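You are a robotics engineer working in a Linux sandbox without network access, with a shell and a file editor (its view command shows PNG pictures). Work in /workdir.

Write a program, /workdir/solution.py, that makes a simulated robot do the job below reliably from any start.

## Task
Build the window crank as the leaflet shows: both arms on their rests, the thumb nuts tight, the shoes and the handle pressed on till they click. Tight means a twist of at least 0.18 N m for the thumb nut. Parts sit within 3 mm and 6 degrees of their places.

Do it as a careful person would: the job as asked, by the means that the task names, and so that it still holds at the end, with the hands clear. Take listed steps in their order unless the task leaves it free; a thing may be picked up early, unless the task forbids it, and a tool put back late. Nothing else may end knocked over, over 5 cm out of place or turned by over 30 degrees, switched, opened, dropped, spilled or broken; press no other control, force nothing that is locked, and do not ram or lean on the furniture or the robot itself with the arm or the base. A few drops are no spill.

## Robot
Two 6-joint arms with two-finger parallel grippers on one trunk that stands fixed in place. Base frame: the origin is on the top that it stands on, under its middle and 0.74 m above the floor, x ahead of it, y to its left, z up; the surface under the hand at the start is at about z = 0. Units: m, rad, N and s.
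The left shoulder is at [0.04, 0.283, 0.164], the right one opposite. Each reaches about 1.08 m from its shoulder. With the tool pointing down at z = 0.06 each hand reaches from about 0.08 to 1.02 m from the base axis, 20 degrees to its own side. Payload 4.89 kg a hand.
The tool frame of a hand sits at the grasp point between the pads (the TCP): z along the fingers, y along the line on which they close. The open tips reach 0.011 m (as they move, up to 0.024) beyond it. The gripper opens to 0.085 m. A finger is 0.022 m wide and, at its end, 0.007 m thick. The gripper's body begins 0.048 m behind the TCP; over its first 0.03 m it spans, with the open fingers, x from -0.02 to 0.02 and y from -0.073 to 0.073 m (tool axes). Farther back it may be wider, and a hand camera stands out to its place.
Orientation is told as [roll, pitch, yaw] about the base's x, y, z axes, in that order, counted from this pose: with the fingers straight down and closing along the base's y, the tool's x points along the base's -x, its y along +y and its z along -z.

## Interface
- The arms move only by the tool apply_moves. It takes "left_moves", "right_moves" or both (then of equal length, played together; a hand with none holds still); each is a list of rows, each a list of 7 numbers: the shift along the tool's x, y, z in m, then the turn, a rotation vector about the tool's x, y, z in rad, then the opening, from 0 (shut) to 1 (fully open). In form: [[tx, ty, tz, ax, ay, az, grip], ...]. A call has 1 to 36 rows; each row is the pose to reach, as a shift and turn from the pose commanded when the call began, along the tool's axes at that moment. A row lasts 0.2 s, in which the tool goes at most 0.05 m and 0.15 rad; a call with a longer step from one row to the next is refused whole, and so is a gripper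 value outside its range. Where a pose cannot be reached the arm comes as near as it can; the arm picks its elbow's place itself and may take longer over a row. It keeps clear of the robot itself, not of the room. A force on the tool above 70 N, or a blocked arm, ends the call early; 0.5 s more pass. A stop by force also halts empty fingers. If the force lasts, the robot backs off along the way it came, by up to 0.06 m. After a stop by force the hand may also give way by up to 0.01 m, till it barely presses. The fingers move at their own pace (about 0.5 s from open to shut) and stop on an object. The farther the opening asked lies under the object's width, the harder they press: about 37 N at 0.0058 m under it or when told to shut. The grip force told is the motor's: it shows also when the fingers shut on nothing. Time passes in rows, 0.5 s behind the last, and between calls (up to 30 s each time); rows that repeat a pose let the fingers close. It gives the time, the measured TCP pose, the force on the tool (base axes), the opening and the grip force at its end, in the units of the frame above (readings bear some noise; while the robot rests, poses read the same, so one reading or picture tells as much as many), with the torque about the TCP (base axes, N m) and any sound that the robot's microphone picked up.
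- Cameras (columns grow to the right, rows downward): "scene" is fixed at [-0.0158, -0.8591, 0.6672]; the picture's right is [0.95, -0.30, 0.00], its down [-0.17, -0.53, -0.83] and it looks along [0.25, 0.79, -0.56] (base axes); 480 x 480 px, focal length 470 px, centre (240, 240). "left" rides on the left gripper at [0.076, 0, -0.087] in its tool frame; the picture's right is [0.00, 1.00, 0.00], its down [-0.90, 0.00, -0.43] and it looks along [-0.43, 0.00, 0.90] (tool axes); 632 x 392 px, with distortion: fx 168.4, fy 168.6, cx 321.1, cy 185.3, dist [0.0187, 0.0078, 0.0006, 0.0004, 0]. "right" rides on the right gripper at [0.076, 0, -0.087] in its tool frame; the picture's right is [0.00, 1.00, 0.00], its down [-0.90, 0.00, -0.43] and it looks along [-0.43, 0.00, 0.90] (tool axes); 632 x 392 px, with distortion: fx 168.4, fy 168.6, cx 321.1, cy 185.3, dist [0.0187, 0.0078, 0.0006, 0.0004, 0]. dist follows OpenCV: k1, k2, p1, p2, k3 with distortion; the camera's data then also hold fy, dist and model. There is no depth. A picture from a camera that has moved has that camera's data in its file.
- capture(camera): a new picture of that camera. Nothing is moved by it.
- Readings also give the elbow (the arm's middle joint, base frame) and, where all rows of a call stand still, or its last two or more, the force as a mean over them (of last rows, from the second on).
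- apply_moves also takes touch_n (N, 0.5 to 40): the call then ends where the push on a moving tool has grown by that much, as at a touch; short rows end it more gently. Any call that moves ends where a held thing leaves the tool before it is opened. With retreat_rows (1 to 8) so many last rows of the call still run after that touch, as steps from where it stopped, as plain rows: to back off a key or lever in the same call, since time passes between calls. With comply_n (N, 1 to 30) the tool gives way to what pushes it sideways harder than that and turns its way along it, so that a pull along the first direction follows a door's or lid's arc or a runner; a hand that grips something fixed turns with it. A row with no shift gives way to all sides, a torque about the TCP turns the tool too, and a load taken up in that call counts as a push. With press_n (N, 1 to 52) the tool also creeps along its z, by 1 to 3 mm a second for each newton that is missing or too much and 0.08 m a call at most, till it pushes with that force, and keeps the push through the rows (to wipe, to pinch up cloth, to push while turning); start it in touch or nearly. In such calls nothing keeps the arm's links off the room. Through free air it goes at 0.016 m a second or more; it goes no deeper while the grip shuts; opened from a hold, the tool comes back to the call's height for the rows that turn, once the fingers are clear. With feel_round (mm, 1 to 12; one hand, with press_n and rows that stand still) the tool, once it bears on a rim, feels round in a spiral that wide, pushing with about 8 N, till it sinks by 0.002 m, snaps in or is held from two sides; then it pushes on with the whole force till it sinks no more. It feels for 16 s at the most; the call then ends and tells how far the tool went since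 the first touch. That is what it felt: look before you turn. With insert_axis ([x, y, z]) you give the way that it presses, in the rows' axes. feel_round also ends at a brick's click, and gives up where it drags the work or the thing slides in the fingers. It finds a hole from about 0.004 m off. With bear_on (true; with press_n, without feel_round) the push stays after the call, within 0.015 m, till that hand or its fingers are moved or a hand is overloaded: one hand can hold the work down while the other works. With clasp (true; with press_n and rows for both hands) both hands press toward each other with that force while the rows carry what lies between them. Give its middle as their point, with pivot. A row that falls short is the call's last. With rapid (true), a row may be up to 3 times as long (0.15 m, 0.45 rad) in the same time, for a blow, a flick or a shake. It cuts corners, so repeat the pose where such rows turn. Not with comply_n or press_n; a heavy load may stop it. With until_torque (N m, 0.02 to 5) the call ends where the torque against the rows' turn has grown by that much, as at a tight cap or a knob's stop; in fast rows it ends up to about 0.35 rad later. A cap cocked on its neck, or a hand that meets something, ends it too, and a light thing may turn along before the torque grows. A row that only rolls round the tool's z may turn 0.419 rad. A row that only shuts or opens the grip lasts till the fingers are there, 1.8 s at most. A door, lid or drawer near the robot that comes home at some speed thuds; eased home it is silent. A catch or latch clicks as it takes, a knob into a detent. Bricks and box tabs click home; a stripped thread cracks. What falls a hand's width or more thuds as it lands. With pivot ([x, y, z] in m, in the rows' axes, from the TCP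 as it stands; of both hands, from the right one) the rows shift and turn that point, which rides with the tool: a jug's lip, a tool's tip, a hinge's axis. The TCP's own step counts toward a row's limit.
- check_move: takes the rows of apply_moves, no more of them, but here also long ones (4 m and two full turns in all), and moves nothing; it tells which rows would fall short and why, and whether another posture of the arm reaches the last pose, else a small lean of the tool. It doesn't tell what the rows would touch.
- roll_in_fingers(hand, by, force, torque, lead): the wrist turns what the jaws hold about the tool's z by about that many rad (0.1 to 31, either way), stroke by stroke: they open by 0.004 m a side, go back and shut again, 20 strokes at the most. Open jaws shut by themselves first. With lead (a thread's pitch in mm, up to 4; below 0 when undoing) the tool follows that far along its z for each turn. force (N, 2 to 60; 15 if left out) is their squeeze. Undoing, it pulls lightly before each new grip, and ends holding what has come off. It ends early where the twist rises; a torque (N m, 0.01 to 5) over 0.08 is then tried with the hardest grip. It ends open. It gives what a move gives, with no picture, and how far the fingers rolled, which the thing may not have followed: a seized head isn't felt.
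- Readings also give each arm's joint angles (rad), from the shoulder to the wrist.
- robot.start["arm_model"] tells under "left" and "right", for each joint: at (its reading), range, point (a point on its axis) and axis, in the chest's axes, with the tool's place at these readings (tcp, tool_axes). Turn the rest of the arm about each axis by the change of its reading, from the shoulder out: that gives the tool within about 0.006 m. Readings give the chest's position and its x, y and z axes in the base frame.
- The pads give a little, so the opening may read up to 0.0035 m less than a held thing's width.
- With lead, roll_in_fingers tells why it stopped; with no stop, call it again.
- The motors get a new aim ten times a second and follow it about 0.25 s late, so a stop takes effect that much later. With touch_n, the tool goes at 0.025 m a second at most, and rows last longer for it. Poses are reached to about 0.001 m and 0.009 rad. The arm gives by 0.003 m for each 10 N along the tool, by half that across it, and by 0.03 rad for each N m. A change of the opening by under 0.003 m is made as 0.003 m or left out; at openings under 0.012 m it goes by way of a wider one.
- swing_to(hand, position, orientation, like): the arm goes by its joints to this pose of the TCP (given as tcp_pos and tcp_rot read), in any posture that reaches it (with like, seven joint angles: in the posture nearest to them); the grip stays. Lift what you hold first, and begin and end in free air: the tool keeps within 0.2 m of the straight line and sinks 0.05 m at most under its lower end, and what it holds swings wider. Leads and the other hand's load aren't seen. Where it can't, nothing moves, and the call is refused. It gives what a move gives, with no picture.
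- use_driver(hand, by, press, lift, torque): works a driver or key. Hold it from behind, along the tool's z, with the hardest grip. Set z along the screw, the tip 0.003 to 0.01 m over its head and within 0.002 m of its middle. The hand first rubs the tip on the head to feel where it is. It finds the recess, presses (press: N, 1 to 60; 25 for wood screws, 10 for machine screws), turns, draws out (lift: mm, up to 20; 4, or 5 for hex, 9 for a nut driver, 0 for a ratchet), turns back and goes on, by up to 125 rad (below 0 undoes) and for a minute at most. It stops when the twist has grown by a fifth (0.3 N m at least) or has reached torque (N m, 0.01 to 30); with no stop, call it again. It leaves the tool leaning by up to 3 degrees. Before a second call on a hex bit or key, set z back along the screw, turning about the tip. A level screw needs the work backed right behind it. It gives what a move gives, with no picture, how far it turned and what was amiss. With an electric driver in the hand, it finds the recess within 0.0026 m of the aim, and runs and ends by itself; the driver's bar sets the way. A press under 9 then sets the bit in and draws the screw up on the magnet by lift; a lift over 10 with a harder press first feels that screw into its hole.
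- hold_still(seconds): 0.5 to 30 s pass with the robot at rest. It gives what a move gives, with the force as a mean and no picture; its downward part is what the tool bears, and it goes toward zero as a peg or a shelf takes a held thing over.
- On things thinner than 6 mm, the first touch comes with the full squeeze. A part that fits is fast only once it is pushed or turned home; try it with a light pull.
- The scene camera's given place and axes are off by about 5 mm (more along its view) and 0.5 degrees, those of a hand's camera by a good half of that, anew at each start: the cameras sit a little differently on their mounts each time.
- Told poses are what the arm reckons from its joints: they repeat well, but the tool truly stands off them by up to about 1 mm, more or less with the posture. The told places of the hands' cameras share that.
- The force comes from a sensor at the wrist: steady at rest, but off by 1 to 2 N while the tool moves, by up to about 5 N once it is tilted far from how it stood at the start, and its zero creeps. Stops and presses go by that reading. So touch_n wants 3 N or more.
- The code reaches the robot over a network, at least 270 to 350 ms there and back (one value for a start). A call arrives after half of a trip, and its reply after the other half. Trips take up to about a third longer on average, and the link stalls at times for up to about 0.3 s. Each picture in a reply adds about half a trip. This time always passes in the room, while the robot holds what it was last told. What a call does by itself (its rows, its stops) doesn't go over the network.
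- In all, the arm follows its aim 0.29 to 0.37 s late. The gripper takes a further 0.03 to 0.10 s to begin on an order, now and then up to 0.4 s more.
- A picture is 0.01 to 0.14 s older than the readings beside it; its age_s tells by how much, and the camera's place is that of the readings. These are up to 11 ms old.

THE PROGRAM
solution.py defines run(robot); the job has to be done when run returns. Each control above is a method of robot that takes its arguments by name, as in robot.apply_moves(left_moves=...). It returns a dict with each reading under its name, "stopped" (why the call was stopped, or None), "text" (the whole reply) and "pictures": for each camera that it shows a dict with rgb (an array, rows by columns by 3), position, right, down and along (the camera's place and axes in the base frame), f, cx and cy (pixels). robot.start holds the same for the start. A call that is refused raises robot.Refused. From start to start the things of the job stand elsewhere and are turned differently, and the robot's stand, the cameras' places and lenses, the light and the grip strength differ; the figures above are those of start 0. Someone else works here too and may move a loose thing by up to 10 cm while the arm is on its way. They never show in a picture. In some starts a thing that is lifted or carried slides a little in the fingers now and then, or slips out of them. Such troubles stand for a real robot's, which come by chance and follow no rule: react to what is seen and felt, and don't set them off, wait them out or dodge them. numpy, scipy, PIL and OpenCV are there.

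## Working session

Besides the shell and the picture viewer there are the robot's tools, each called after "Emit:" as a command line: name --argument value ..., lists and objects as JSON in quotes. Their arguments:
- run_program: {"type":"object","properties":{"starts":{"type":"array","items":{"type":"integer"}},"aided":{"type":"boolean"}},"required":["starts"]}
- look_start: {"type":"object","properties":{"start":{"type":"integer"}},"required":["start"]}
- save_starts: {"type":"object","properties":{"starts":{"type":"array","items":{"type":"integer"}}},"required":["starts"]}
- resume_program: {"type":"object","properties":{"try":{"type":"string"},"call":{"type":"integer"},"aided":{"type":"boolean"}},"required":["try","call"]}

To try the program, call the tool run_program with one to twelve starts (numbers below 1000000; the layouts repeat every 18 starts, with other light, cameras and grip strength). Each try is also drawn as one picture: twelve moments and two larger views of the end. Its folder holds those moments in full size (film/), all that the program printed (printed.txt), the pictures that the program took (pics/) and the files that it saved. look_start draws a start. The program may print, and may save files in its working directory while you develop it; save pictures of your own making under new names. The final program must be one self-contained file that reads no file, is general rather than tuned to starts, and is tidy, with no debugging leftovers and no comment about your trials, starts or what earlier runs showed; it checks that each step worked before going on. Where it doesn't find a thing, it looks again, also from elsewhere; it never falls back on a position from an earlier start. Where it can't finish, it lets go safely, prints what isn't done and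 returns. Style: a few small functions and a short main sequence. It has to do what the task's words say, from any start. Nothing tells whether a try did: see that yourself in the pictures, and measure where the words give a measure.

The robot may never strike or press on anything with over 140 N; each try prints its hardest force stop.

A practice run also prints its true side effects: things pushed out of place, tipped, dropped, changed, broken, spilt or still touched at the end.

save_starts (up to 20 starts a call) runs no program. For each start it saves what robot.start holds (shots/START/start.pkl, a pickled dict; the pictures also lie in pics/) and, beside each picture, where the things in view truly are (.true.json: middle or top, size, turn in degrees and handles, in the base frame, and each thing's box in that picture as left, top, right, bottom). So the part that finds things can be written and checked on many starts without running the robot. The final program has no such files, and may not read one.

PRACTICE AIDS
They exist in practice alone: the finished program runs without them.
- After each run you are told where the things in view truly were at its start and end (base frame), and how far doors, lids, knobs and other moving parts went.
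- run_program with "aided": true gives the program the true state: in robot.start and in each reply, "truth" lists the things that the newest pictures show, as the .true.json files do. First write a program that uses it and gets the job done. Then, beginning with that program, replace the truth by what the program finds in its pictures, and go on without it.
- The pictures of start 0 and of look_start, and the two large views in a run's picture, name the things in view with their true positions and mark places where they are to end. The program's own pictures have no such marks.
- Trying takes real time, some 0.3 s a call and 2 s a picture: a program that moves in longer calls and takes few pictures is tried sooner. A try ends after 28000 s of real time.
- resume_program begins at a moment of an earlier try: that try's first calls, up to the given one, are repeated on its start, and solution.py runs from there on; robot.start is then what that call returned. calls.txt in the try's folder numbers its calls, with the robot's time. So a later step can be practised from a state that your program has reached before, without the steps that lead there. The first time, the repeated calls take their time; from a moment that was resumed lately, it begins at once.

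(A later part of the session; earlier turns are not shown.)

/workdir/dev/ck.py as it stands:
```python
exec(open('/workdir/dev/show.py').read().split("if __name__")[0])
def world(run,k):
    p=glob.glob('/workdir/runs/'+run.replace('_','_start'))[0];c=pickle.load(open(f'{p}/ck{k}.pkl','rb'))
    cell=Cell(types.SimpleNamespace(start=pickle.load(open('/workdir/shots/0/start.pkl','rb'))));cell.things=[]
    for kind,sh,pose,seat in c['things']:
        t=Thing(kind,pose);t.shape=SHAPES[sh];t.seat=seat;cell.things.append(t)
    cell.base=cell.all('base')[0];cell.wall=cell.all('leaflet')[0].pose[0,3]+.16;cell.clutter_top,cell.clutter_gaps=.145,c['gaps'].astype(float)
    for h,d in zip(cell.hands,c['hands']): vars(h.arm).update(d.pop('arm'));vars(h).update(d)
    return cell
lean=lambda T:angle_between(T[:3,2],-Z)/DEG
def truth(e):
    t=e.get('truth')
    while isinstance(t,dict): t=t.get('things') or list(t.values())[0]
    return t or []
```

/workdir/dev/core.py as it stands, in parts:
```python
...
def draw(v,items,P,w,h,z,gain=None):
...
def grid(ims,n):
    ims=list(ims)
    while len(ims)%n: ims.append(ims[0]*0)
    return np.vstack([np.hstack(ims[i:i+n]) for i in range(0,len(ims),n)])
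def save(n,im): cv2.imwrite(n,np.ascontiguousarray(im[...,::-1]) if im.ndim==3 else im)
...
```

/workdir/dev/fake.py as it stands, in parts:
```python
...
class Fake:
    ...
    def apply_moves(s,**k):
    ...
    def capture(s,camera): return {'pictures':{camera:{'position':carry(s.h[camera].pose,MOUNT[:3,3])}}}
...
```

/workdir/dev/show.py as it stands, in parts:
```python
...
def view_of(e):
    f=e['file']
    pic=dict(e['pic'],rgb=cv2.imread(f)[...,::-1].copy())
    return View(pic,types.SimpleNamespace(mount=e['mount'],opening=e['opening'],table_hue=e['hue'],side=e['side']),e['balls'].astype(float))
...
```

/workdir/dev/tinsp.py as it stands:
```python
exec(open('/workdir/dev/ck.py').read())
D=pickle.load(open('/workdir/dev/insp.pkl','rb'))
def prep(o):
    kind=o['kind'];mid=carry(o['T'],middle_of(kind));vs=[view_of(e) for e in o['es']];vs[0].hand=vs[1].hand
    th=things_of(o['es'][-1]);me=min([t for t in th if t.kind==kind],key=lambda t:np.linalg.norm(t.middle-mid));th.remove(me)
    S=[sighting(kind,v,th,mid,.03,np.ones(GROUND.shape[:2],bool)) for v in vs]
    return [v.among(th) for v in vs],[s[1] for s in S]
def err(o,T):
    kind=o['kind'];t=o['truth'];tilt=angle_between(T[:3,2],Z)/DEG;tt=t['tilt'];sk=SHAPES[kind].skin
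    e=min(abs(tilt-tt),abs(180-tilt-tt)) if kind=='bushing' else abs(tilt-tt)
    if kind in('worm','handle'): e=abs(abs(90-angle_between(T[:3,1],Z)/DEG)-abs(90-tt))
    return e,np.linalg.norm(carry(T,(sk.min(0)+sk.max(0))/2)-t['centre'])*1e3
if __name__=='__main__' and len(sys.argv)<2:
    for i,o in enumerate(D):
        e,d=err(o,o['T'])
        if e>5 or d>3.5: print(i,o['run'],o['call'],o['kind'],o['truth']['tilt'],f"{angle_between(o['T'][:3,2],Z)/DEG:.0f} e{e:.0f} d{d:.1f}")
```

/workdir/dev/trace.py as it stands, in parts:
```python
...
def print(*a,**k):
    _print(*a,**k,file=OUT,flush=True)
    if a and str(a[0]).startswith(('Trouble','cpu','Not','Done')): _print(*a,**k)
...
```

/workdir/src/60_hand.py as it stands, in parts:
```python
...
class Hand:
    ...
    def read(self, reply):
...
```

```bash
cd /workdir && ./tr 029_85 15 40 170; cat > /tmp/m.py <<'E'
__name__='x';exec(open('/workdir/dev/tinsp.py').read())
ims=[]
for i in (282,283,284):
    o=D[i];print(o['truth'])
    for e in o['es']: ims.append(draw(view_of(e),[],o['truth']['centre'],140,140,3))
save('/tmp/a.png',grid(ims,3))
E
./py /tmp/m.py
```

```text
== step 15 at call 493
handle
 #500 inspect handle True [ 178.5 -612.8 18.1] tilt0 2s ERR[ 0. -1.1 -0.9] t90/0
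 plan handle 0s None
 plan handle 0s right cost0.2 lean0/0 goal[ 193.5 -825.7 10. ] tilt0
 #504 refit handle d[-0.2 0 0.1] r[0 0. 0.1] s0.59 ERR[-0.1 -1.1 -0.8] t90/0
 #508 refit handle held d[ 0.1 0.1 0 ] r[-0.2 -0.5 -0.5] s0.50 ERR[0.2 0.4 0.5] t90/1
 #509 picked o18.8
 #521 inspect handle True [ 193.2 -826.2 9.1] tilt0 2s ERR[ 0.6 -0.4 -0.9] t90/0
 plan handle 0s None
 plan handle 0s right cost0.0 lean0/0 goal[ 243.1 -822.2 10. ] tilt0
 #525 refit handle d[ 0.4 0 0.1] r[0 0. -0.2] s0.65 ERR[ 0.9 -0.6 -0.7] t90/0
 #529 refit handle held d[ 0.6 -0.1 0 ] r[-0.1 0.1 -0.9] s0.46 ERR[ 0.4 -0.3 0.8] t89/0
 #530 picked o6.9
 #532 apply r {} p[ 219.9 -844.9 90.8] f[-0.1 -0.2 0.5] o0.0 r7 the held thing left the tool
Trouble: the handle slipped out of the fingers
 #547 inspect handle True [ 124. -828.7 9. ] tilt180 3s ERR[-0.4 -1.1 -1. ] t90/180
 plan handle 0s right cost1.2 lean0/15 goal[ 244.2 -336.6 79.7] tilt165
 #551 refit handle d[ 0.3 -0.2 -0.1] r[ 0. 0. -0.2] s0.69 ERR[-0.2 -1.4 -1.1] t90/180
 #555 refit handle held d[ 0.2 -0.2 0 ] r[ 0. 0 0.5] s0.50 ERR[-0.2 -0.8 1.1] t90/180
 #556 picked o6.9
 #558 apply r {} p[ 335.2 -586.9 168. ] f[ 0.1 -0.9 0.4] o0.0 heard: thud | r15 the held thing left the tool
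Trouble: the handle slipped out of the fingers
 #571 inspect handle True [ 283.3 -676.9 9.4] tilt0 3s ERR[ 2.7 3. -16.6] t17/0
 plan handle 0s None
 plan handle 0s None
 #577 inspect handle True [ 282.6 -682.3 18.3] tilt0 2s ERR[ 1.5 -1.6 -7.7] t17/0
 plan handle 0s right cost0.3 lean15/15 goal[ 244.1 -336.5 79.7] tilt0
 #581 refit handle d[ 0.4 -1.3 0.1] r[ 0. 0 -1.3] s0.18 ERR[ 2.4 -3.5 -7.6] t17/0
 #583 apply r {t5} p[ 303.2 -674.5 59.2] f[-0.2 -1.4 1.3] o15.2 r2 touch
Trouble: the fingers did not close on the handle
 #597 inspect handle True [ 280.2 -682. 18.7] tilt0 2s ERR[ 1. -3.7 -7.3] t17/0
 plan handle 0s right cost0.3 lean15/15 goal[ 244.3 -336.2 79.7] tilt0
 #601 refit handle d[-0.6 -1. 0 ] r[ 0. 0 -0.2] s0.17 ERR[ 0.5 -4.8 -7.3] t17/0
 #603 apply r {t5} p[ 300.4 -674.2 59.5] f[ 0. -0.9 1.7] o15.5 r2 touch
Trouble: the fingers did not close on the handle
 #617 inspect handle True [ 279.6 -682.2 18.5] tilt0 2s ERR[ 0.5 -3. -7.5] t17/0
 plan handle 0s right cost0.3 lean15/15 goal[ 244.6 -336.3 79.8] tilt0
 #621 refit handle d[ 0.1 -1.3 0. ] r[ 0. 0 0.6] s0.13 ERR[ 0.3 -4. -7.4] t17/0
Trouble: the handle is no longer where it was
{'name': 'crank handle', 'centre': [0.308, -0.658, 0.026], 'size': [0.019, 0.072, 0.046], 'yaw': 147.0, 'tilt': 17, 'foot_top_z': [-0.006, 0.058]}
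{'name': 'crank handle', 'centre': [0.308, -0.658, 0.026], 'size': [0.019, 0.072, 0.046], 'yaw': 147.0, 'tilt': 17, 'foot_top_z': [-0.006, 0.058]}
{'name': 'crank handle', 'centre': [0.308, -0.658, 0.026], 'size': [0.019, 0.072, 0.046], 'yaw': 147.0, 'tilt': 17, 'foot_top_z': [-0.006, 0.058]}
```

View /tmp/a.png

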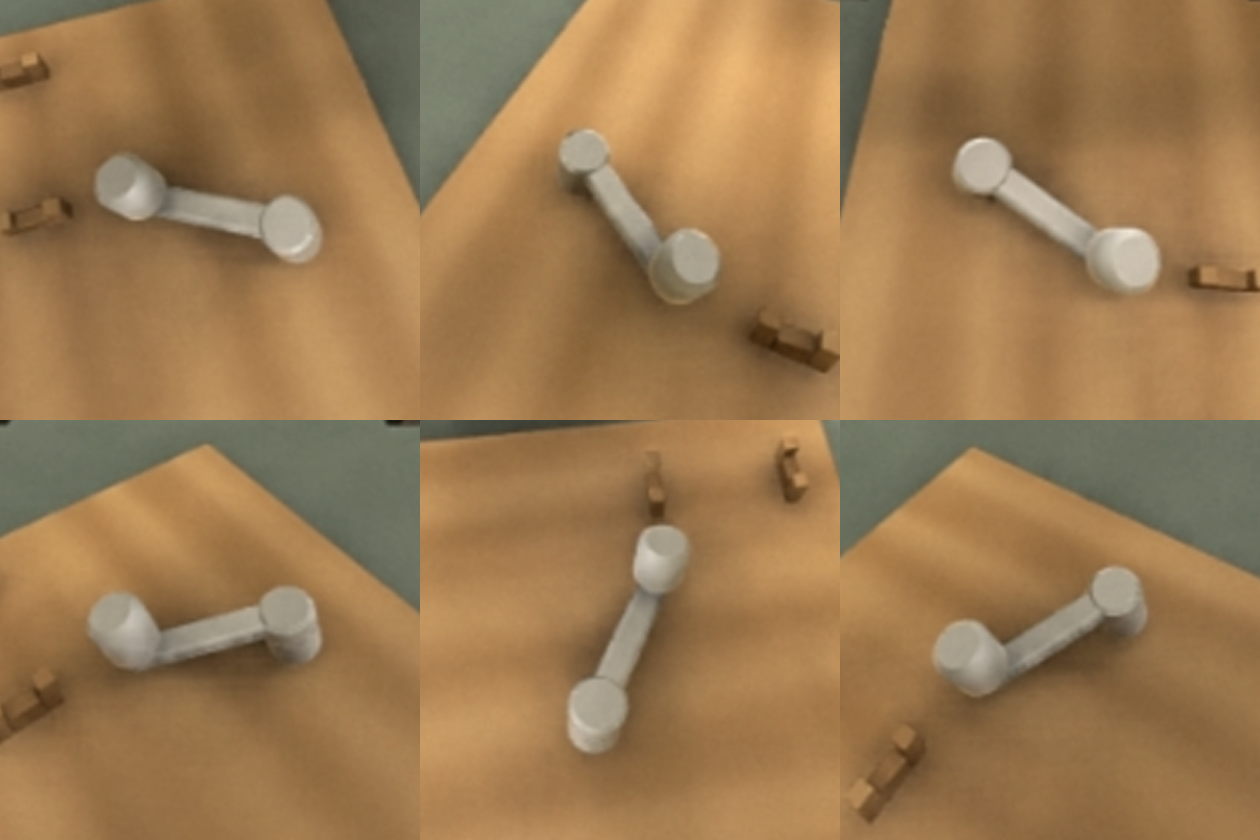

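```bash
cd /workdir && for f in runs/02[1-9]*/; do t=$f/trace.txt; [ -f $t ] || t=$f/printed.txt; grep -n -B3 -A6 "left the tool" $t | grep -E "picked|left the tool|inspect" | cut -c1-150 | sed -E 's/ +/ /g; s/head pan[^|]*\|//; s/f\[[^]]*\]//; s/stopped in//' | sed "s|^|$(basename $f) |" ; done | head -70
```

```text
022_start43 93- #265 picked o25.2
022_start43 94: #266 apply r {} p[ 301.4 -128.4 163.1]  o0.0 heard: thud |  row 8 (right hand): the held thing left the tool
022_start43 96- #273 inspect nut True [ 254.6 -182.6 11.3] tilt0 3s
022_start43 100- #282 picked o26.1
023_start58 71- #177 picked o58.1
023_start58 72: #178 apply l {} p[ 329.8 -204.6 120. ]  o0.0  row 5 (left hand): the held thing left the tool
023_start58 74- #186 inspect cover True [ 303.6 -281.5 8.1] tilt0 3s ERR[ 0.6 0.5 -0.9] t0/0
023_start58 78- #194 picked o58.1
023_start58 108- #253 picked o25.5
023_start58 109: #254 apply l {} p[ 369.8 -460.9 57.3]  o0.0  row 8 (left hand): the held thing left the tool
023_start58 111- #263 inspect nut True [ 341.1 -400.5 11.1] tilt0 3s ERR[ 0.1 -0.5 -1. ] t180/0
023_start58 115- #271 picked o25.5
023_start58 181: #418 apply l {} p[ 255.3 -129.2 162.5]  o0.0  row 8 (left hand): the held thing left the tool
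023_start58 182- #421 inspect handle False [ 206.4 -129.5 12. ] tilt0 1s ERR[ 81.9 -204.6 2. ] t90/0
023_start58 184- #427 inspect handle False [125.5 24.9 18. ] tilt180 1s ERR[ 1. -4. 8.] t90/180
023_start58 186- #433 inspect handle True [125.8 28.1 9.3] tilt180 3s ERR[-0.1 0.8 -0.7] t90/180
023_start59 187- #463 picked o18.4
023_start59 188: #464 apply l {} p[ 291.9 -210.7 153.7]  o0.0 heard: thud |  row 9 (left hand): the held thing left the tool
023_start59 190- #467 inspect handle False [ 261.4 -223.8 12. ] tilt0 1s ERR[218. 68.1 2. ] t90/0
023_start59 193- #477 inspect handle False [ 86.9 -343.9 18. ] tilt0 1s ERR[2. 3. 8.] t90/0
025_start60 115- #283 picked o25.5
025_start60 116: #284 apply r {} p[ 374. -453.9 95. ]  o0.0   row 4 (right hand): the held thing le
025_start60 118- #293 inspect nut True [ 370.4 -457.6 11.3] tilt0 2s ERR[ 0.4 0.4 -0.8] t0/0
025_start60 122- #301 picked o25.5
025_start64 152: #391 apply r {} p[ 374.6 -112.6 176.5]  o0.0  row 5 (right hand): the held thing left the tool
025_start64 154- #394 inspect nut False [ 375.2 -113.5 12. ] tilt0 2s ERR[ 2.2 16.5 -107.1] t0/0
029_start79 66- #217 picked o17.5
029_start79 67: #219 apply r {} p[385. 258.7 115.7]  o0.0  row 5 (right hand): the held thing left the tool
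029_start79 69- #231 inspect arm True [429.4 271.5 21. ] tilt0 2s ERR[ 0.9 0.9 -0. ] t0/0
029_start79 73- #240 picked o17.5
029_start85 194- #530 picked o6.9
029_start85 195: #532 apply r {} p[ 219.9 -844.9 90.8]  o0.0  row 7 (right hand): the held thing left the tool
029_start85 197- #547 inspect handle True [ 124. -828.7 9. ] tilt180 3s ERR[-0.4 -1.1 -1. ] t90/180
029_start85 201- #556 picked o6.9
029_start85 202: #558 apply r {} p[ 335.2 -586.9 168. ]  o0.0 heard: thud |  row 15 (right hand): the held thing left the tool
029_start85 204- #571 inspect handle True [ 283.3 -676.9 9.4] tilt0 3s ERR[ 2.7 3. -16.6] t17/0
029_start85 207- #577 inspect handle True [ 282.6 -682.3 18.3] tilt0 2s ERR[ 1.5 -1.6 -7.7] t17/0
029_start86 121: #364 apply l {} p[ 264.6 -392.3 60.4]  o0.0  row 3 (left hand): the held thing left the tool
029_start86 123- #379 inspect nut True [ 262.7 -386.5 13.8] tilt49 4s ERR[-1.3 -0.2 0.8] t49/49
029_start86 127- #388 picked o25.6
029_start88 12: #85 apply l {} p[ 350.2 -277.3 72.4]  o0.0  row 4 (left hand): the held thing left the tool
029_start88 14- #97 inspect worm True [ 399.9 -273. 24.2] tilt0 2s ERR[-0.3 0.9 -0.8] t90/0
029_start88 18- #106 picked o9.6
```

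```bash
cd /workdir && for r in runs/029_* runs/025_*; do echo "$(basename $r): $(sed -n '/== step 15 /,$p' $r/trace.txt | grep -E "^ +-?[0-9.]+:|entered" | sed -E 's/#[0-9]+ apply.*(snap|$)/SNAP/; s/ +/ /g' | tr '\n' ' ' | cut -c1-220)"; done; ./tr 029_89 15 30
```

```text
029_start79:  entered 2.1  0.1:5:6.7 0.3:10:7.3 1.7:13:7.3 SNAP  3.0:16:7.3 
029_start80: 
029_start82:  entered 2.9  0.3:2:6.9 0.5:6:6.9 1.0:11:7.3 SNAP  3.6:17:7.3 
029_start83:  entered 1.3  0.1:5:6.8 0.5:10:7.1 1.9:13:7.1 SNAP  3.3:15:7.1 
029_start84:  entered 3.0  0.2:4:6.9 0.5:8:7.1 1.1:13:7.1 SNAP  2.7:19:7.1 
029_start85: 
029_start86:  entered 3.1  0.8:1:6.7 1.3:6:7.2 1.7:10:7.2 2.9:13:7.2 SNAP  4.4:18:7.2 
029_start87: 
029_start88:  entered 0.0  0.2:10:7.3 1.4:11:7.3 2.8:15:7.3 SNAP  3.7:19:7.3 
029_start89:  entered 0.6  0.3:6:6.8 0.5:11:7.2 0.8:15:7.2 SNAP  6.9:12:7.2 
025_start60:  0.4:3:6.8 0.6:6:6.8 1.7:11:7.1 SNAP  3.0:15:7.1 
025_start61:  0.2:5:7.2 0.5:10:7.2 1.7:14:7.2 SNAP  3.3:17:7.2 
025_start62: 
025_start63:  0.7:0:6.7 1.4:5:6.7 1.7:9:6.7 2.7:13:7.3 SNAP  4.1:17:7.3 
025_start64: 
025_start65: 
025_start66: 
025_start67: 
025_start68: 
025_start69: 
025_start70: 
025_start71: 
== step 15 at call 571
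handle
 #579 inspect handle True [ 225.4 -254.5 18.1] tilt0 2s ERR[ 0.3 1.1 -0.9] t90/0
 plan handle 0s left cost0.1 lean0/0 goal[288.4 37. 79.4] tilt0
 #583 refit handle d[-0.1 -0.9 0. ] r[0 0. -0.5] s0.65 ERR[0 0.4 -0.9] t90/0
 #587 refit handle held d[ 0.1 -0.5 0 ] r[-0.1 0.1 -0.4] s0.45 ERR[ 0.3 -0.4 0.9] t90/0
 #588 picked o6.8
 #591 refit base d[ 0.4 -0.7 0.2] r[ 0. 0 -0.5] s0.53 ERR[0 0.2 -0.5] t0/0
 #591 HOLD handle x24 d[ 0.6 0. -5.8] r[ -0.4 -10.7 -0.5] ev13>39 ERR[ 0.9 0.3 -5.6] t90/11 1s
 #591 refit worm held d[-0.1 0.7 -0.1] r[ 0. 0. -0.1] s0.45 ERR[-0.5 -0.3 -0.5] t90/0
 #597 apply l {t5} p[250.6 25.9 92.2] f[-1.5 -0.3 -0.6] o6.8 r10 touch
 #598 apply l {p8, f4} p[261.3 20.1 92.6] f[-3.5 0.2 -0.7] o7.2 went: [0.01, -0.0051, 0.0] | r2 SANK
 entered 0.6
 0.3:6:6.8 0.5:11:7.2 0.8:15:7.2 #602 apply l {} p[267.3 16.6 93.1] f[-12.8 2.1 2.6] o7.2 heard: snap
 6.9:12:7.2
 #606 refit base d[ 3.9 -0.9 0.4] r[ 0. 0 0.4] s0.45 ERR[-1.2 2.3 -0.1] t0/0
 sits handle [ 1.8 1. -0.8] [0.3 4.2 0.1] 0.68
== step 16 at call 606
cpu 92 calls 614
```

```bash
cd /workdir && ./tr 029_82 6 28 170; ./tr 029_79 6 20 170; grep -B8 -A5 "blocked" runs/029_start82/trace.txt | cut -c1-220 | head -30
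```

```text
== step 6 at call 276
cover
 #283 inspect cover True [ 305. -385.2 8.3] tilt0 3s ERR[0 -0.2 -0.7] t0/0
 plan cover 0s left cost0.1 lean0/0 goal[371.4 -83.3 81.9] tilt0
 #290 refit cover d[-0.3 -1.5 -0.6] r[ 0. 0 -0.4] s0.78 ERR[-0.3 -1.7 -1.3] t0/0
 #294 refit cover held d[ 0.3 -0.9 -0.1] r[ 0.2 -0.4 0. ] s0.81 ERR[-1.4 -0.1 1.2] t1/0
 #295 picked o58.1
 #298 refit base d[-0.2 0.2 0 ] r[ 0. 0. -0.1] s0.66 ERR[ 0.3 -1.3 -0.3] t0/0
 #298 HOLD cover x0 d[ 0.2 0.1 -0.1] r[ 0. 0 0.1] ev79>86 ERR[-0.8 -0.4 0.7] t1/0 1s
 entered 23.0
 #305 apply l {t8} p[371.2 -83.5 115.3] f[ 1.2 -0.6 1.1] o58.1 r13 touch
 short 3.6
Trouble: the cover does not go down to its seat
 #307 HOLD cover x0 d[ 0.2 -0.4 3.4] r[-0.3 -0.3 0 ] ev-55>78 ERR[-0.5 -0.2 0.9] t0/0 1s
 #322 inspect cover True [ 305.3 -386.9 8.3] tilt0 3s ERR[ 0.3 -0.9 -0.7] t0/0
 plan cover 0s left cost0.1 lean0/0 goal[371.5 -83. 81.7] tilt0
 #326 refit cover d[-0.2 -0.4 -0.6] r[0 0 0.] s0.79 ERR[ 0.1 -1.3 -1.3] t0/0
 #330 refit cover held d[ 0.1 -0.6 0 ] r[ 0.3 -0.3 0.1] s0.80 ERR[-1.1 -0.4 1.3] t1/0
 #331 picked o58.1
 #334 refit base d[-0.1 -0.2 -0.1] r[ 0. 0. -0.] s0.63 ERR[ 0.4 -1.3 -0.5] t0/0
 #334 HOLD cover x0 d[0 0 -0.2] r[ 0. 0 0.] ev66>69 ERR[-0.6 0.3 1.2] t0/0 1s
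 entered 23.2
 #341 apply l {t8} p[371.9 -83.7 112.1] f[ 1. -0.5 0.7] o58.1 r14 touch
 short 0.1
 #344 refit base d[-0.1 0.1 -0.1] r[0. 0. 0.] s0.69 ERR[ 0.3 -1.2 -0.6] t0/0
 sits cover [ 0.2 0.5 -0.1] [0.1 0.1 0. ] 0.74
== step 7 at call 344
thumb nut on
== step 6 at call 254
cover
 #261 inspect cover True [ 304.9 -384.9 8.5] tilt0 3s ERR[-0.1 0.1 -0.5] t0/0
 plan cover 0s left cost0.1 lean0/0 goal[350.1 -77.1 82.4] tilt0
 #268 refit cover d[-1.2 -0.9 -0.4] r[0 0. -0.7] s0.79 ERR[-1.4 -0.8 -0.9] t0/0
 #272 refit cover held d[ 0.3 -1.1 0 ] r[ 0.2 -0.2 0.2] s0.80 ERR[-0.5 -1.4 0.9] t1/0
 #273 picked o58.1
 #276 refit base d[-0.5 0.2 -0.2] r[0 0 -0.1] s0.68 ERR[-1.4 -0.9 0. ] t0/0
 #276 HOLD cover x0 d[ 0.1 -0.1 -0.4] r[ 0.3 -0.1 0. ] ev68>79 ERR[-0.8 -1.3 0.3] t0/0 1s
 entered 22.8
 #283 apply l {t8} p[350.8 -77.1 117.1] f[ 0.5 -0.9 1.4] o58.1 r12 touch
 short 5.4
Trouble: the cover does not go down to its seat
 #285 HOLD cover x0 d[0.1 0.3 5. ] r[-0.2 -0.3 0.1] ev-62>86 ERR[-0.9 -1.4 0 ] t1/1 1s
 #300 inspect cover True [ 303.5 -385.3 8.4] tilt0 3s ERR[-1.5 -0.3 -0.6] t0/0
 plan cover 0s left cost0.1 lean0/0 goal[350.3 -76.4 82.1] tilt0
 #304 refit cover d[-0.1 -0.6 -0.3] r[0 0. 0.] s0.79 ERR[-1.6 -0.9 -1. ] t0/0
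 #308 refit cover held d[ 0.4 -1.1 0. ] r[ 0.1 0 0.3] s0.80 ERR[-0.5 -1.7 1. ] t0/0
 #309 picked o58.1
 #312 refit base d[-0.7 0 -0.1] r[0 0 -0.1] s0.67 ERR[-1.4 -0.4 -0.2] t0/0
== step 8 at call 376
thumb nut on
 #383 inspect nut True [ 236.9 -490.9   11. ] tilt0 2s ERR[-0.1  0.1 -1.1] t0/0
  plan nut 0s None
  plan nut 1s left cost1.4 lean30/30 goal[ 340.  -564.1   11.9] tilt0
  #390 refit nut d[ 0.  -1.5  0. ] r[ 0. -0.  0.] s0.67 ERR[-0.1 -1.4 -1.1] t0/0
  #394 refit nut held d[-0.6 -0.2  0. ] r[-0.   0.3  0.4] s0.53 ERR[-1.2 -0.3  1.6] t0/0
  #395 picked o26.1
  #402 apply l {} p[442.   25.7 797.5] f[ 1.7 -1.3 -0.5] o34.3 the left wrist leant on something, up to 47 N | hardest press of base, trunk or arm so far: 46 N | stopped in row 34 (left hand): the arm was blocked
Trouble: the left hand was stopped on its way: stopped in row 34 (left hand): the arm was blocked; the commanded pose is now the measured one
 #412 inspect nut True [ 340.5 -561.6   10.7] tilt0 2s ERR[-0.5  0.4 -1.4] t0/0
  plan nut 0s right cost0.3 lean0/0 goal[ 370.4 -114.3  111.3] tilt0
  #416 refit nut d[ 0.1 -0.2  0.2] r[-0.  0. -0.] s0.66 ERR[-0.4  0.1 -1.2] t0/0
  #420 refit nut held d[-0.5  0.   0. ] r[-0.  -0.1  0. ] s0.73 ERR[-0.4 -0.4  1.2] t0/0
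  #421 picked o25.7
```

```bash
cd /workdir && sed -n 393,406p runs/029_start82/calls.txt | cut -c1-250; cat runs/029_start82/printed.txt | cut -c1-200 | tail; ls runs/029_start82 runs/029_start82/film; grep -l "leant" runs/02[5-9]*/trace.txt
```

```text
393 987.2 s apply_moves
394 987.6 s capture
395 989.4 s apply_moves
396 989.8 s check_move
397 992.8 s apply_moves
398 996.1 s apply_moves
399 997.5 s apply_moves
400 999.1 s apply_moves
401 999.8 s check_move
402 1007.4 s apply_moves
403 1007.8 s check_move
404 1012.5 s apply_moves
405 1014.1 s apply_moves
406 1014.4 s capture
Trouble: the cover does not go down to its seat
Trouble: the left hand was stopped on its way: stopped in row 34 (left hand): the arm was blocked; the commanded pose is now the measured one
judge arm2 arm1 wor1 cov1 sho3 nut1 sho2 nut1 han0
cpu 105 calls 593
runs/029_start82:
calls.txt
ck1.pkl
ck10.pkl
ck11.pkl
ck12.pkl
ck13.pkl
ck14.pkl
ck15.pkl
ck16.pkl
ck2.pkl
ck3.pkl
ck4.pkl
ck5.pkl
ck6.pkl
ck7.pkl
ck8.pkl
ck9.pkl
film
film.png
log.pkl
pics
printed.txt
solution.py
trace.txt

runs/029_start82/film:
00_0s.png
01_57s.png
02_99s.png
03_147s.png
04_213s.png
05_299s.png
06_474s.png
07_662s.png
08_947s.png
09_1136s.png
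10_1340s.png
11_1542s.png
runs/025_start62/trace.txt
runs/025_start67/trace.txt
runs/029_start82/trace.txt
```

```bash
cd /workdir && cat > solution.py <<'E'
import cv2
def run(robot):
    print(robot.start['text'])
    d=robot.capture(camera='scene');cv2.imwrite('scene_now.png',d['pictures']['scene']['rgb'][...,::-1])
    d=robot.capture(camera='left');cv2.imwrite('left_now.png',d['pictures']['left']['rgb'][...,::-1])
    d=robot.capture(camera='right');cv2.imwrite('right_now.png',d['pictures']['right']['rgb'][...,::-1])
E
```

```text
(no output)
```

Emit:
resume_program --try "029_start82" --call 402

```text
start 82: the program ran to its end; ended at 1009 s after 3 calls; force stops 0; side effects: none; picture: runs/030_start82/film.png
truly, at the start (base frame, m): crank operator base middle [0.371, -0.082, 0.056], turned -91.0 degrees; bushing middle [0.19, 0.123, 0.011], turned -180.0 degrees; gear arm middle [0.371, 0.266, 0.028], turned -180.0 degrees; bushing middle [0.167, 0.312, 0.011], turned -112.0 degrees; gear arm middle [0.371, 0.176, 0.028], turned -180.0 degrees; worm shaft middle [0.405, -0.335, 0.025], turned -90.0 degrees; gear cover middle [0.305, -0.385, 0.018], turned -90.0 degrees; slide shoe middle [0.271, 0.329, 0.007], turned 134.0 degrees; thumb nut middle [0.237, -0.491, 0.009], turned 44.0 degrees; slide shoe middle [0.259, 0.229, 0.016], turned -151.0 degrees; thumb nut middle [0.376, -0.491, 0.009], turned -116.0 degrees; crank handle middle [0.219, -0.386, 0.019], turned -20.0 degrees; leaflet middle [0.594, -0.088, 0.133], turned -91.0 degrees; gear parts board middle [0.328, 0.22, 0.011], turned -90.0 degrees; worm parts board middle [0.33, -0.385, 0.013], turned -90.0 degrees; faucet body middle [0.4, 0.59, 0.071], turned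 -90.0 degrees
truly, at the end (base frame, m): crank operator base middle [0.371, -0.082, 0.056], turned -91.0 degrees; gear arm middle [0.371, -0.171, 0.085], turned -90.0 degrees; gear arm middle [0.373, 0.005, 0.085], turned 89.0 degrees; worm shaft middle [0.357, -0.082, 0.08], turned -91.0 degrees; gear cover middle [0.372, -0.082, 0.092], turned -91.0 degrees; thumb nut middle [0.341, -0.562, 0.009], turned 35.0 degrees; thumb nut middle [0.371, -0.051, 0.109], turned -23.0 degrees; crank handle middle [0.219, -0.386, 0.019], turned -21.0 degrees
clock: 1007.4
left_tcp_pos: [0.442, 0.0257, 0.7975]
left_tcp_rot: [-0.143, -0.703, -0.399]
left_force: [1.7, -1.3, -0.5]
left_wrist_torque: [0.07, 0.2, 0.0]
left_opening: 0.0343
left_grip_force: 0.1
left_joint angles: [0.527, 0.222, 0.0, 0.319, 1.253, 1.511, 0.098]
left_elbow: [0.1369, 0.3671, 0.579]
right_tcp_pos: [0.183, -0.1858, 0.6273]
right_tcp_rot: [0.0, 0.002, 0.546]
right_force: [-0.2, 0.5, 0.0]
right_wrist_torque: [-0.07, -0.04, 0.0]
right_opening: 0.0848
right_grip_force: 0.0
right_joint angles: [0.555, -0.298, 0.0, 1.0, 0.702, 1.571, 0.009]
right_elbow: [-0.0498, -0.4799, 0.57]
left joints allow a turn about the tool's z of: [3.142, -2.967]
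the left wrist leant on something, up to 47 N
chest position: [0.0, 0.0002, 0.1641]
chest axes: [[1.0, 0.0, 0.0], [0.0, 1.0, 0.0], [0.0, 0.0, 1.0]]
hardest press of base, trunk or arm so far: 46 N
stops so far: 1
stopped in row 34 (left hand): the arm was blocked; the commanded pose is now the measured one
```

```bash
cd /workdir && python3 -c "
import cv2,numpy as np
r='runs/030_start82/'
a=[cv2.imread(r+n+'_now.png') for n in('scene','left','right')]
cv2.imwrite('/tmp/a.png',np.hstack([cv2.resize(a[0],(784,784)),np.vstack(a[1:])]))"
```

```text
(no output)
```

View /tmp/a.png

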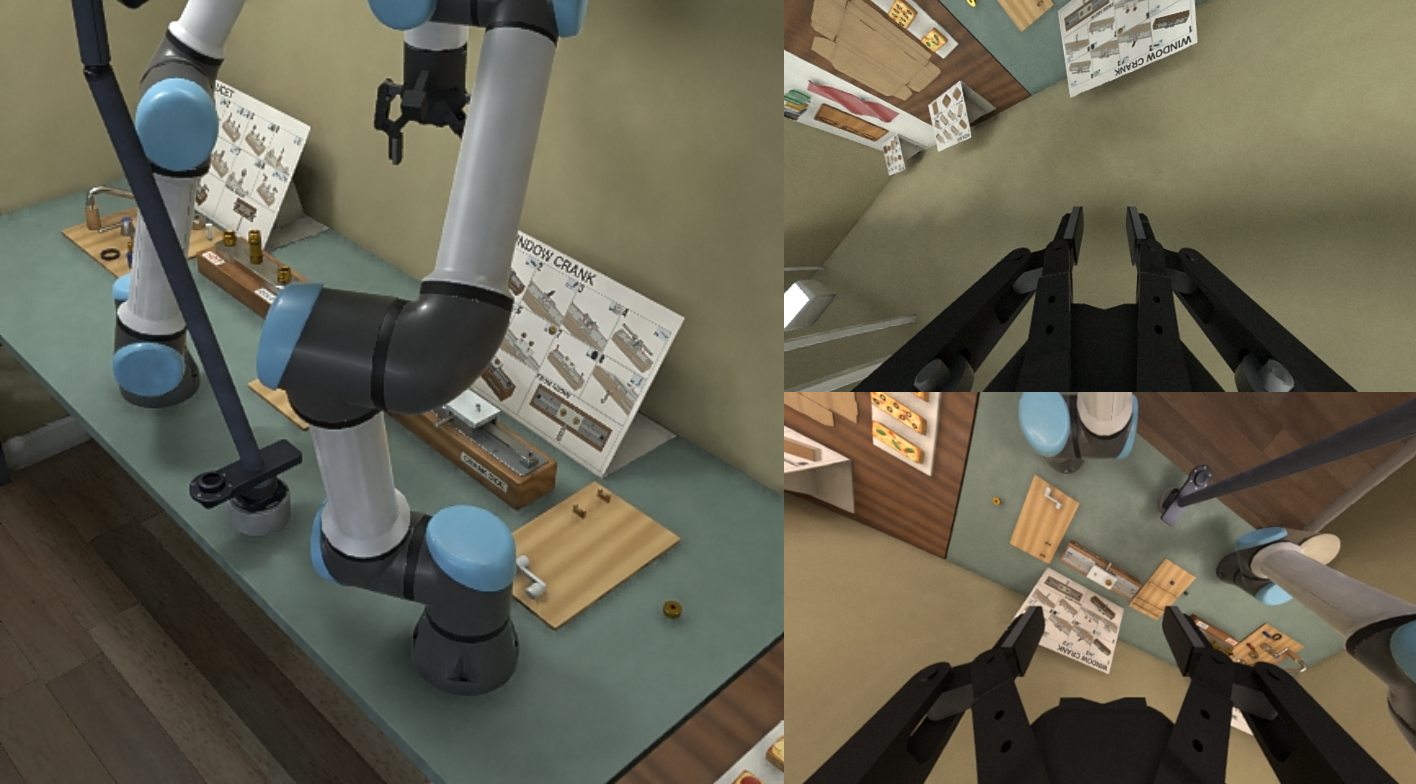

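```bash
cd /workdir && cat > solution.py <<'E'
import cv2,pickle
def run(robot):
    out=[]
    for rows in ([[0,0,0.01*k,0,0.13*k,0,1] for k in range(1,13)],[[0,0,0,0,0,0.3*k,1] for k in range(1,7)],[[0,0.03*k,0,0,0,0,1] for k in range(1,7)]):
        d=robot.apply_moves(right_moves=rows);print(d['right_tcp_pos'],d['right_tcp_rot'],d['stopped'])
        p=robot.capture(camera='right')['pictures']['right'];out.append(p)
    pickle.dump(out,open('p.pkl','wb'))
    import numpy as np
    cv2.imwrite('now.png',np.vstack([p['rgb'][...,::-1] for p in out]))
E
sed -i 's/0,0.13\*k,0,1/0,-0.13*k,0,1/' solution.py
```

```text
(no output)
```

Emit:
resume_program --try "029_start82" --call 402

```text
start 82: the program ran to its end; ended at 1016 s after 6 calls; force stops 0; side effects: none; picture: runs/031_start82/film.png
truly, at the start (base frame, m): crank operator base middle [0.371, -0.082, 0.056], turned -91.0 degrees; bushing middle [0.19, 0.123, 0.011], turned -180.0 degrees; gear arm middle [0.371, 0.266, 0.028], turned -180.0 degrees; bushing middle [0.167, 0.312, 0.011], turned -112.0 degrees; gear arm middle [0.371, 0.176, 0.028], turned -180.0 degrees; worm shaft middle [0.405, -0.335, 0.025], turned -90.0 degrees; gear cover middle [0.305, -0.385, 0.018], turned -90.0 degrees; slide shoe middle [0.271, 0.329, 0.007], turned 134.0 degrees; thumb nut middle [0.237, -0.491, 0.009], turned 44.0 degrees; slide shoe middle [0.259, 0.229, 0.016], turned -151.0 degrees; thumb nut middle [0.376, -0.491, 0.009], turned -116.0 degrees; crank handle middle [0.219, -0.386, 0.019], turned -20.0 degrees; leaflet middle [0.594, -0.088, 0.133], turned -91.0 degrees; gear parts board middle [0.328, 0.22, 0.011], turned -90.0 degrees; worm parts board middle [0.33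, -0.385, 0.013], turned -90.0 degrees; faucet body middle [0.4, 0.59, 0.071], turned -90.0 degrees
truly, at the end (base frame, m): crank operator base middle [0.371, -0.082, 0.056], turned -91.0 degrees; gear arm middle [0.371, -0.171, 0.085], turned -90.0 degrees; gear arm middle [0.373, 0.005, 0.085], turned 89.0 degrees; worm shaft middle [0.357, -0.082, 0.08], turned -91.0 degrees; gear cover middle [0.372, -0.082, 0.092], turned -91.0 degrees; slide shoe middle [0.271, 0.329, 0.007], turned 134.0 degrees; thumb nut middle [0.341, -0.562, 0.009], turned 35.0 degrees; slide shoe middle [0.259, 0.229, 0.016], turned -151.0 degrees; thumb nut middle [0.371, -0.051, 0.109], turned -23.0 degrees; crank handle middle [0.219, -0.386, 0.019], turned -21.0 degrees
[0.1823, -0.1858, 0.5075] [0.229, -1.557, 0.32] None
[0.1833, -0.1858, 0.5074] [1.56, 0.232, -1.027] None
[0.1847, -0.1881, 0.5263] [1.561, 0.23, -1.028] None
```

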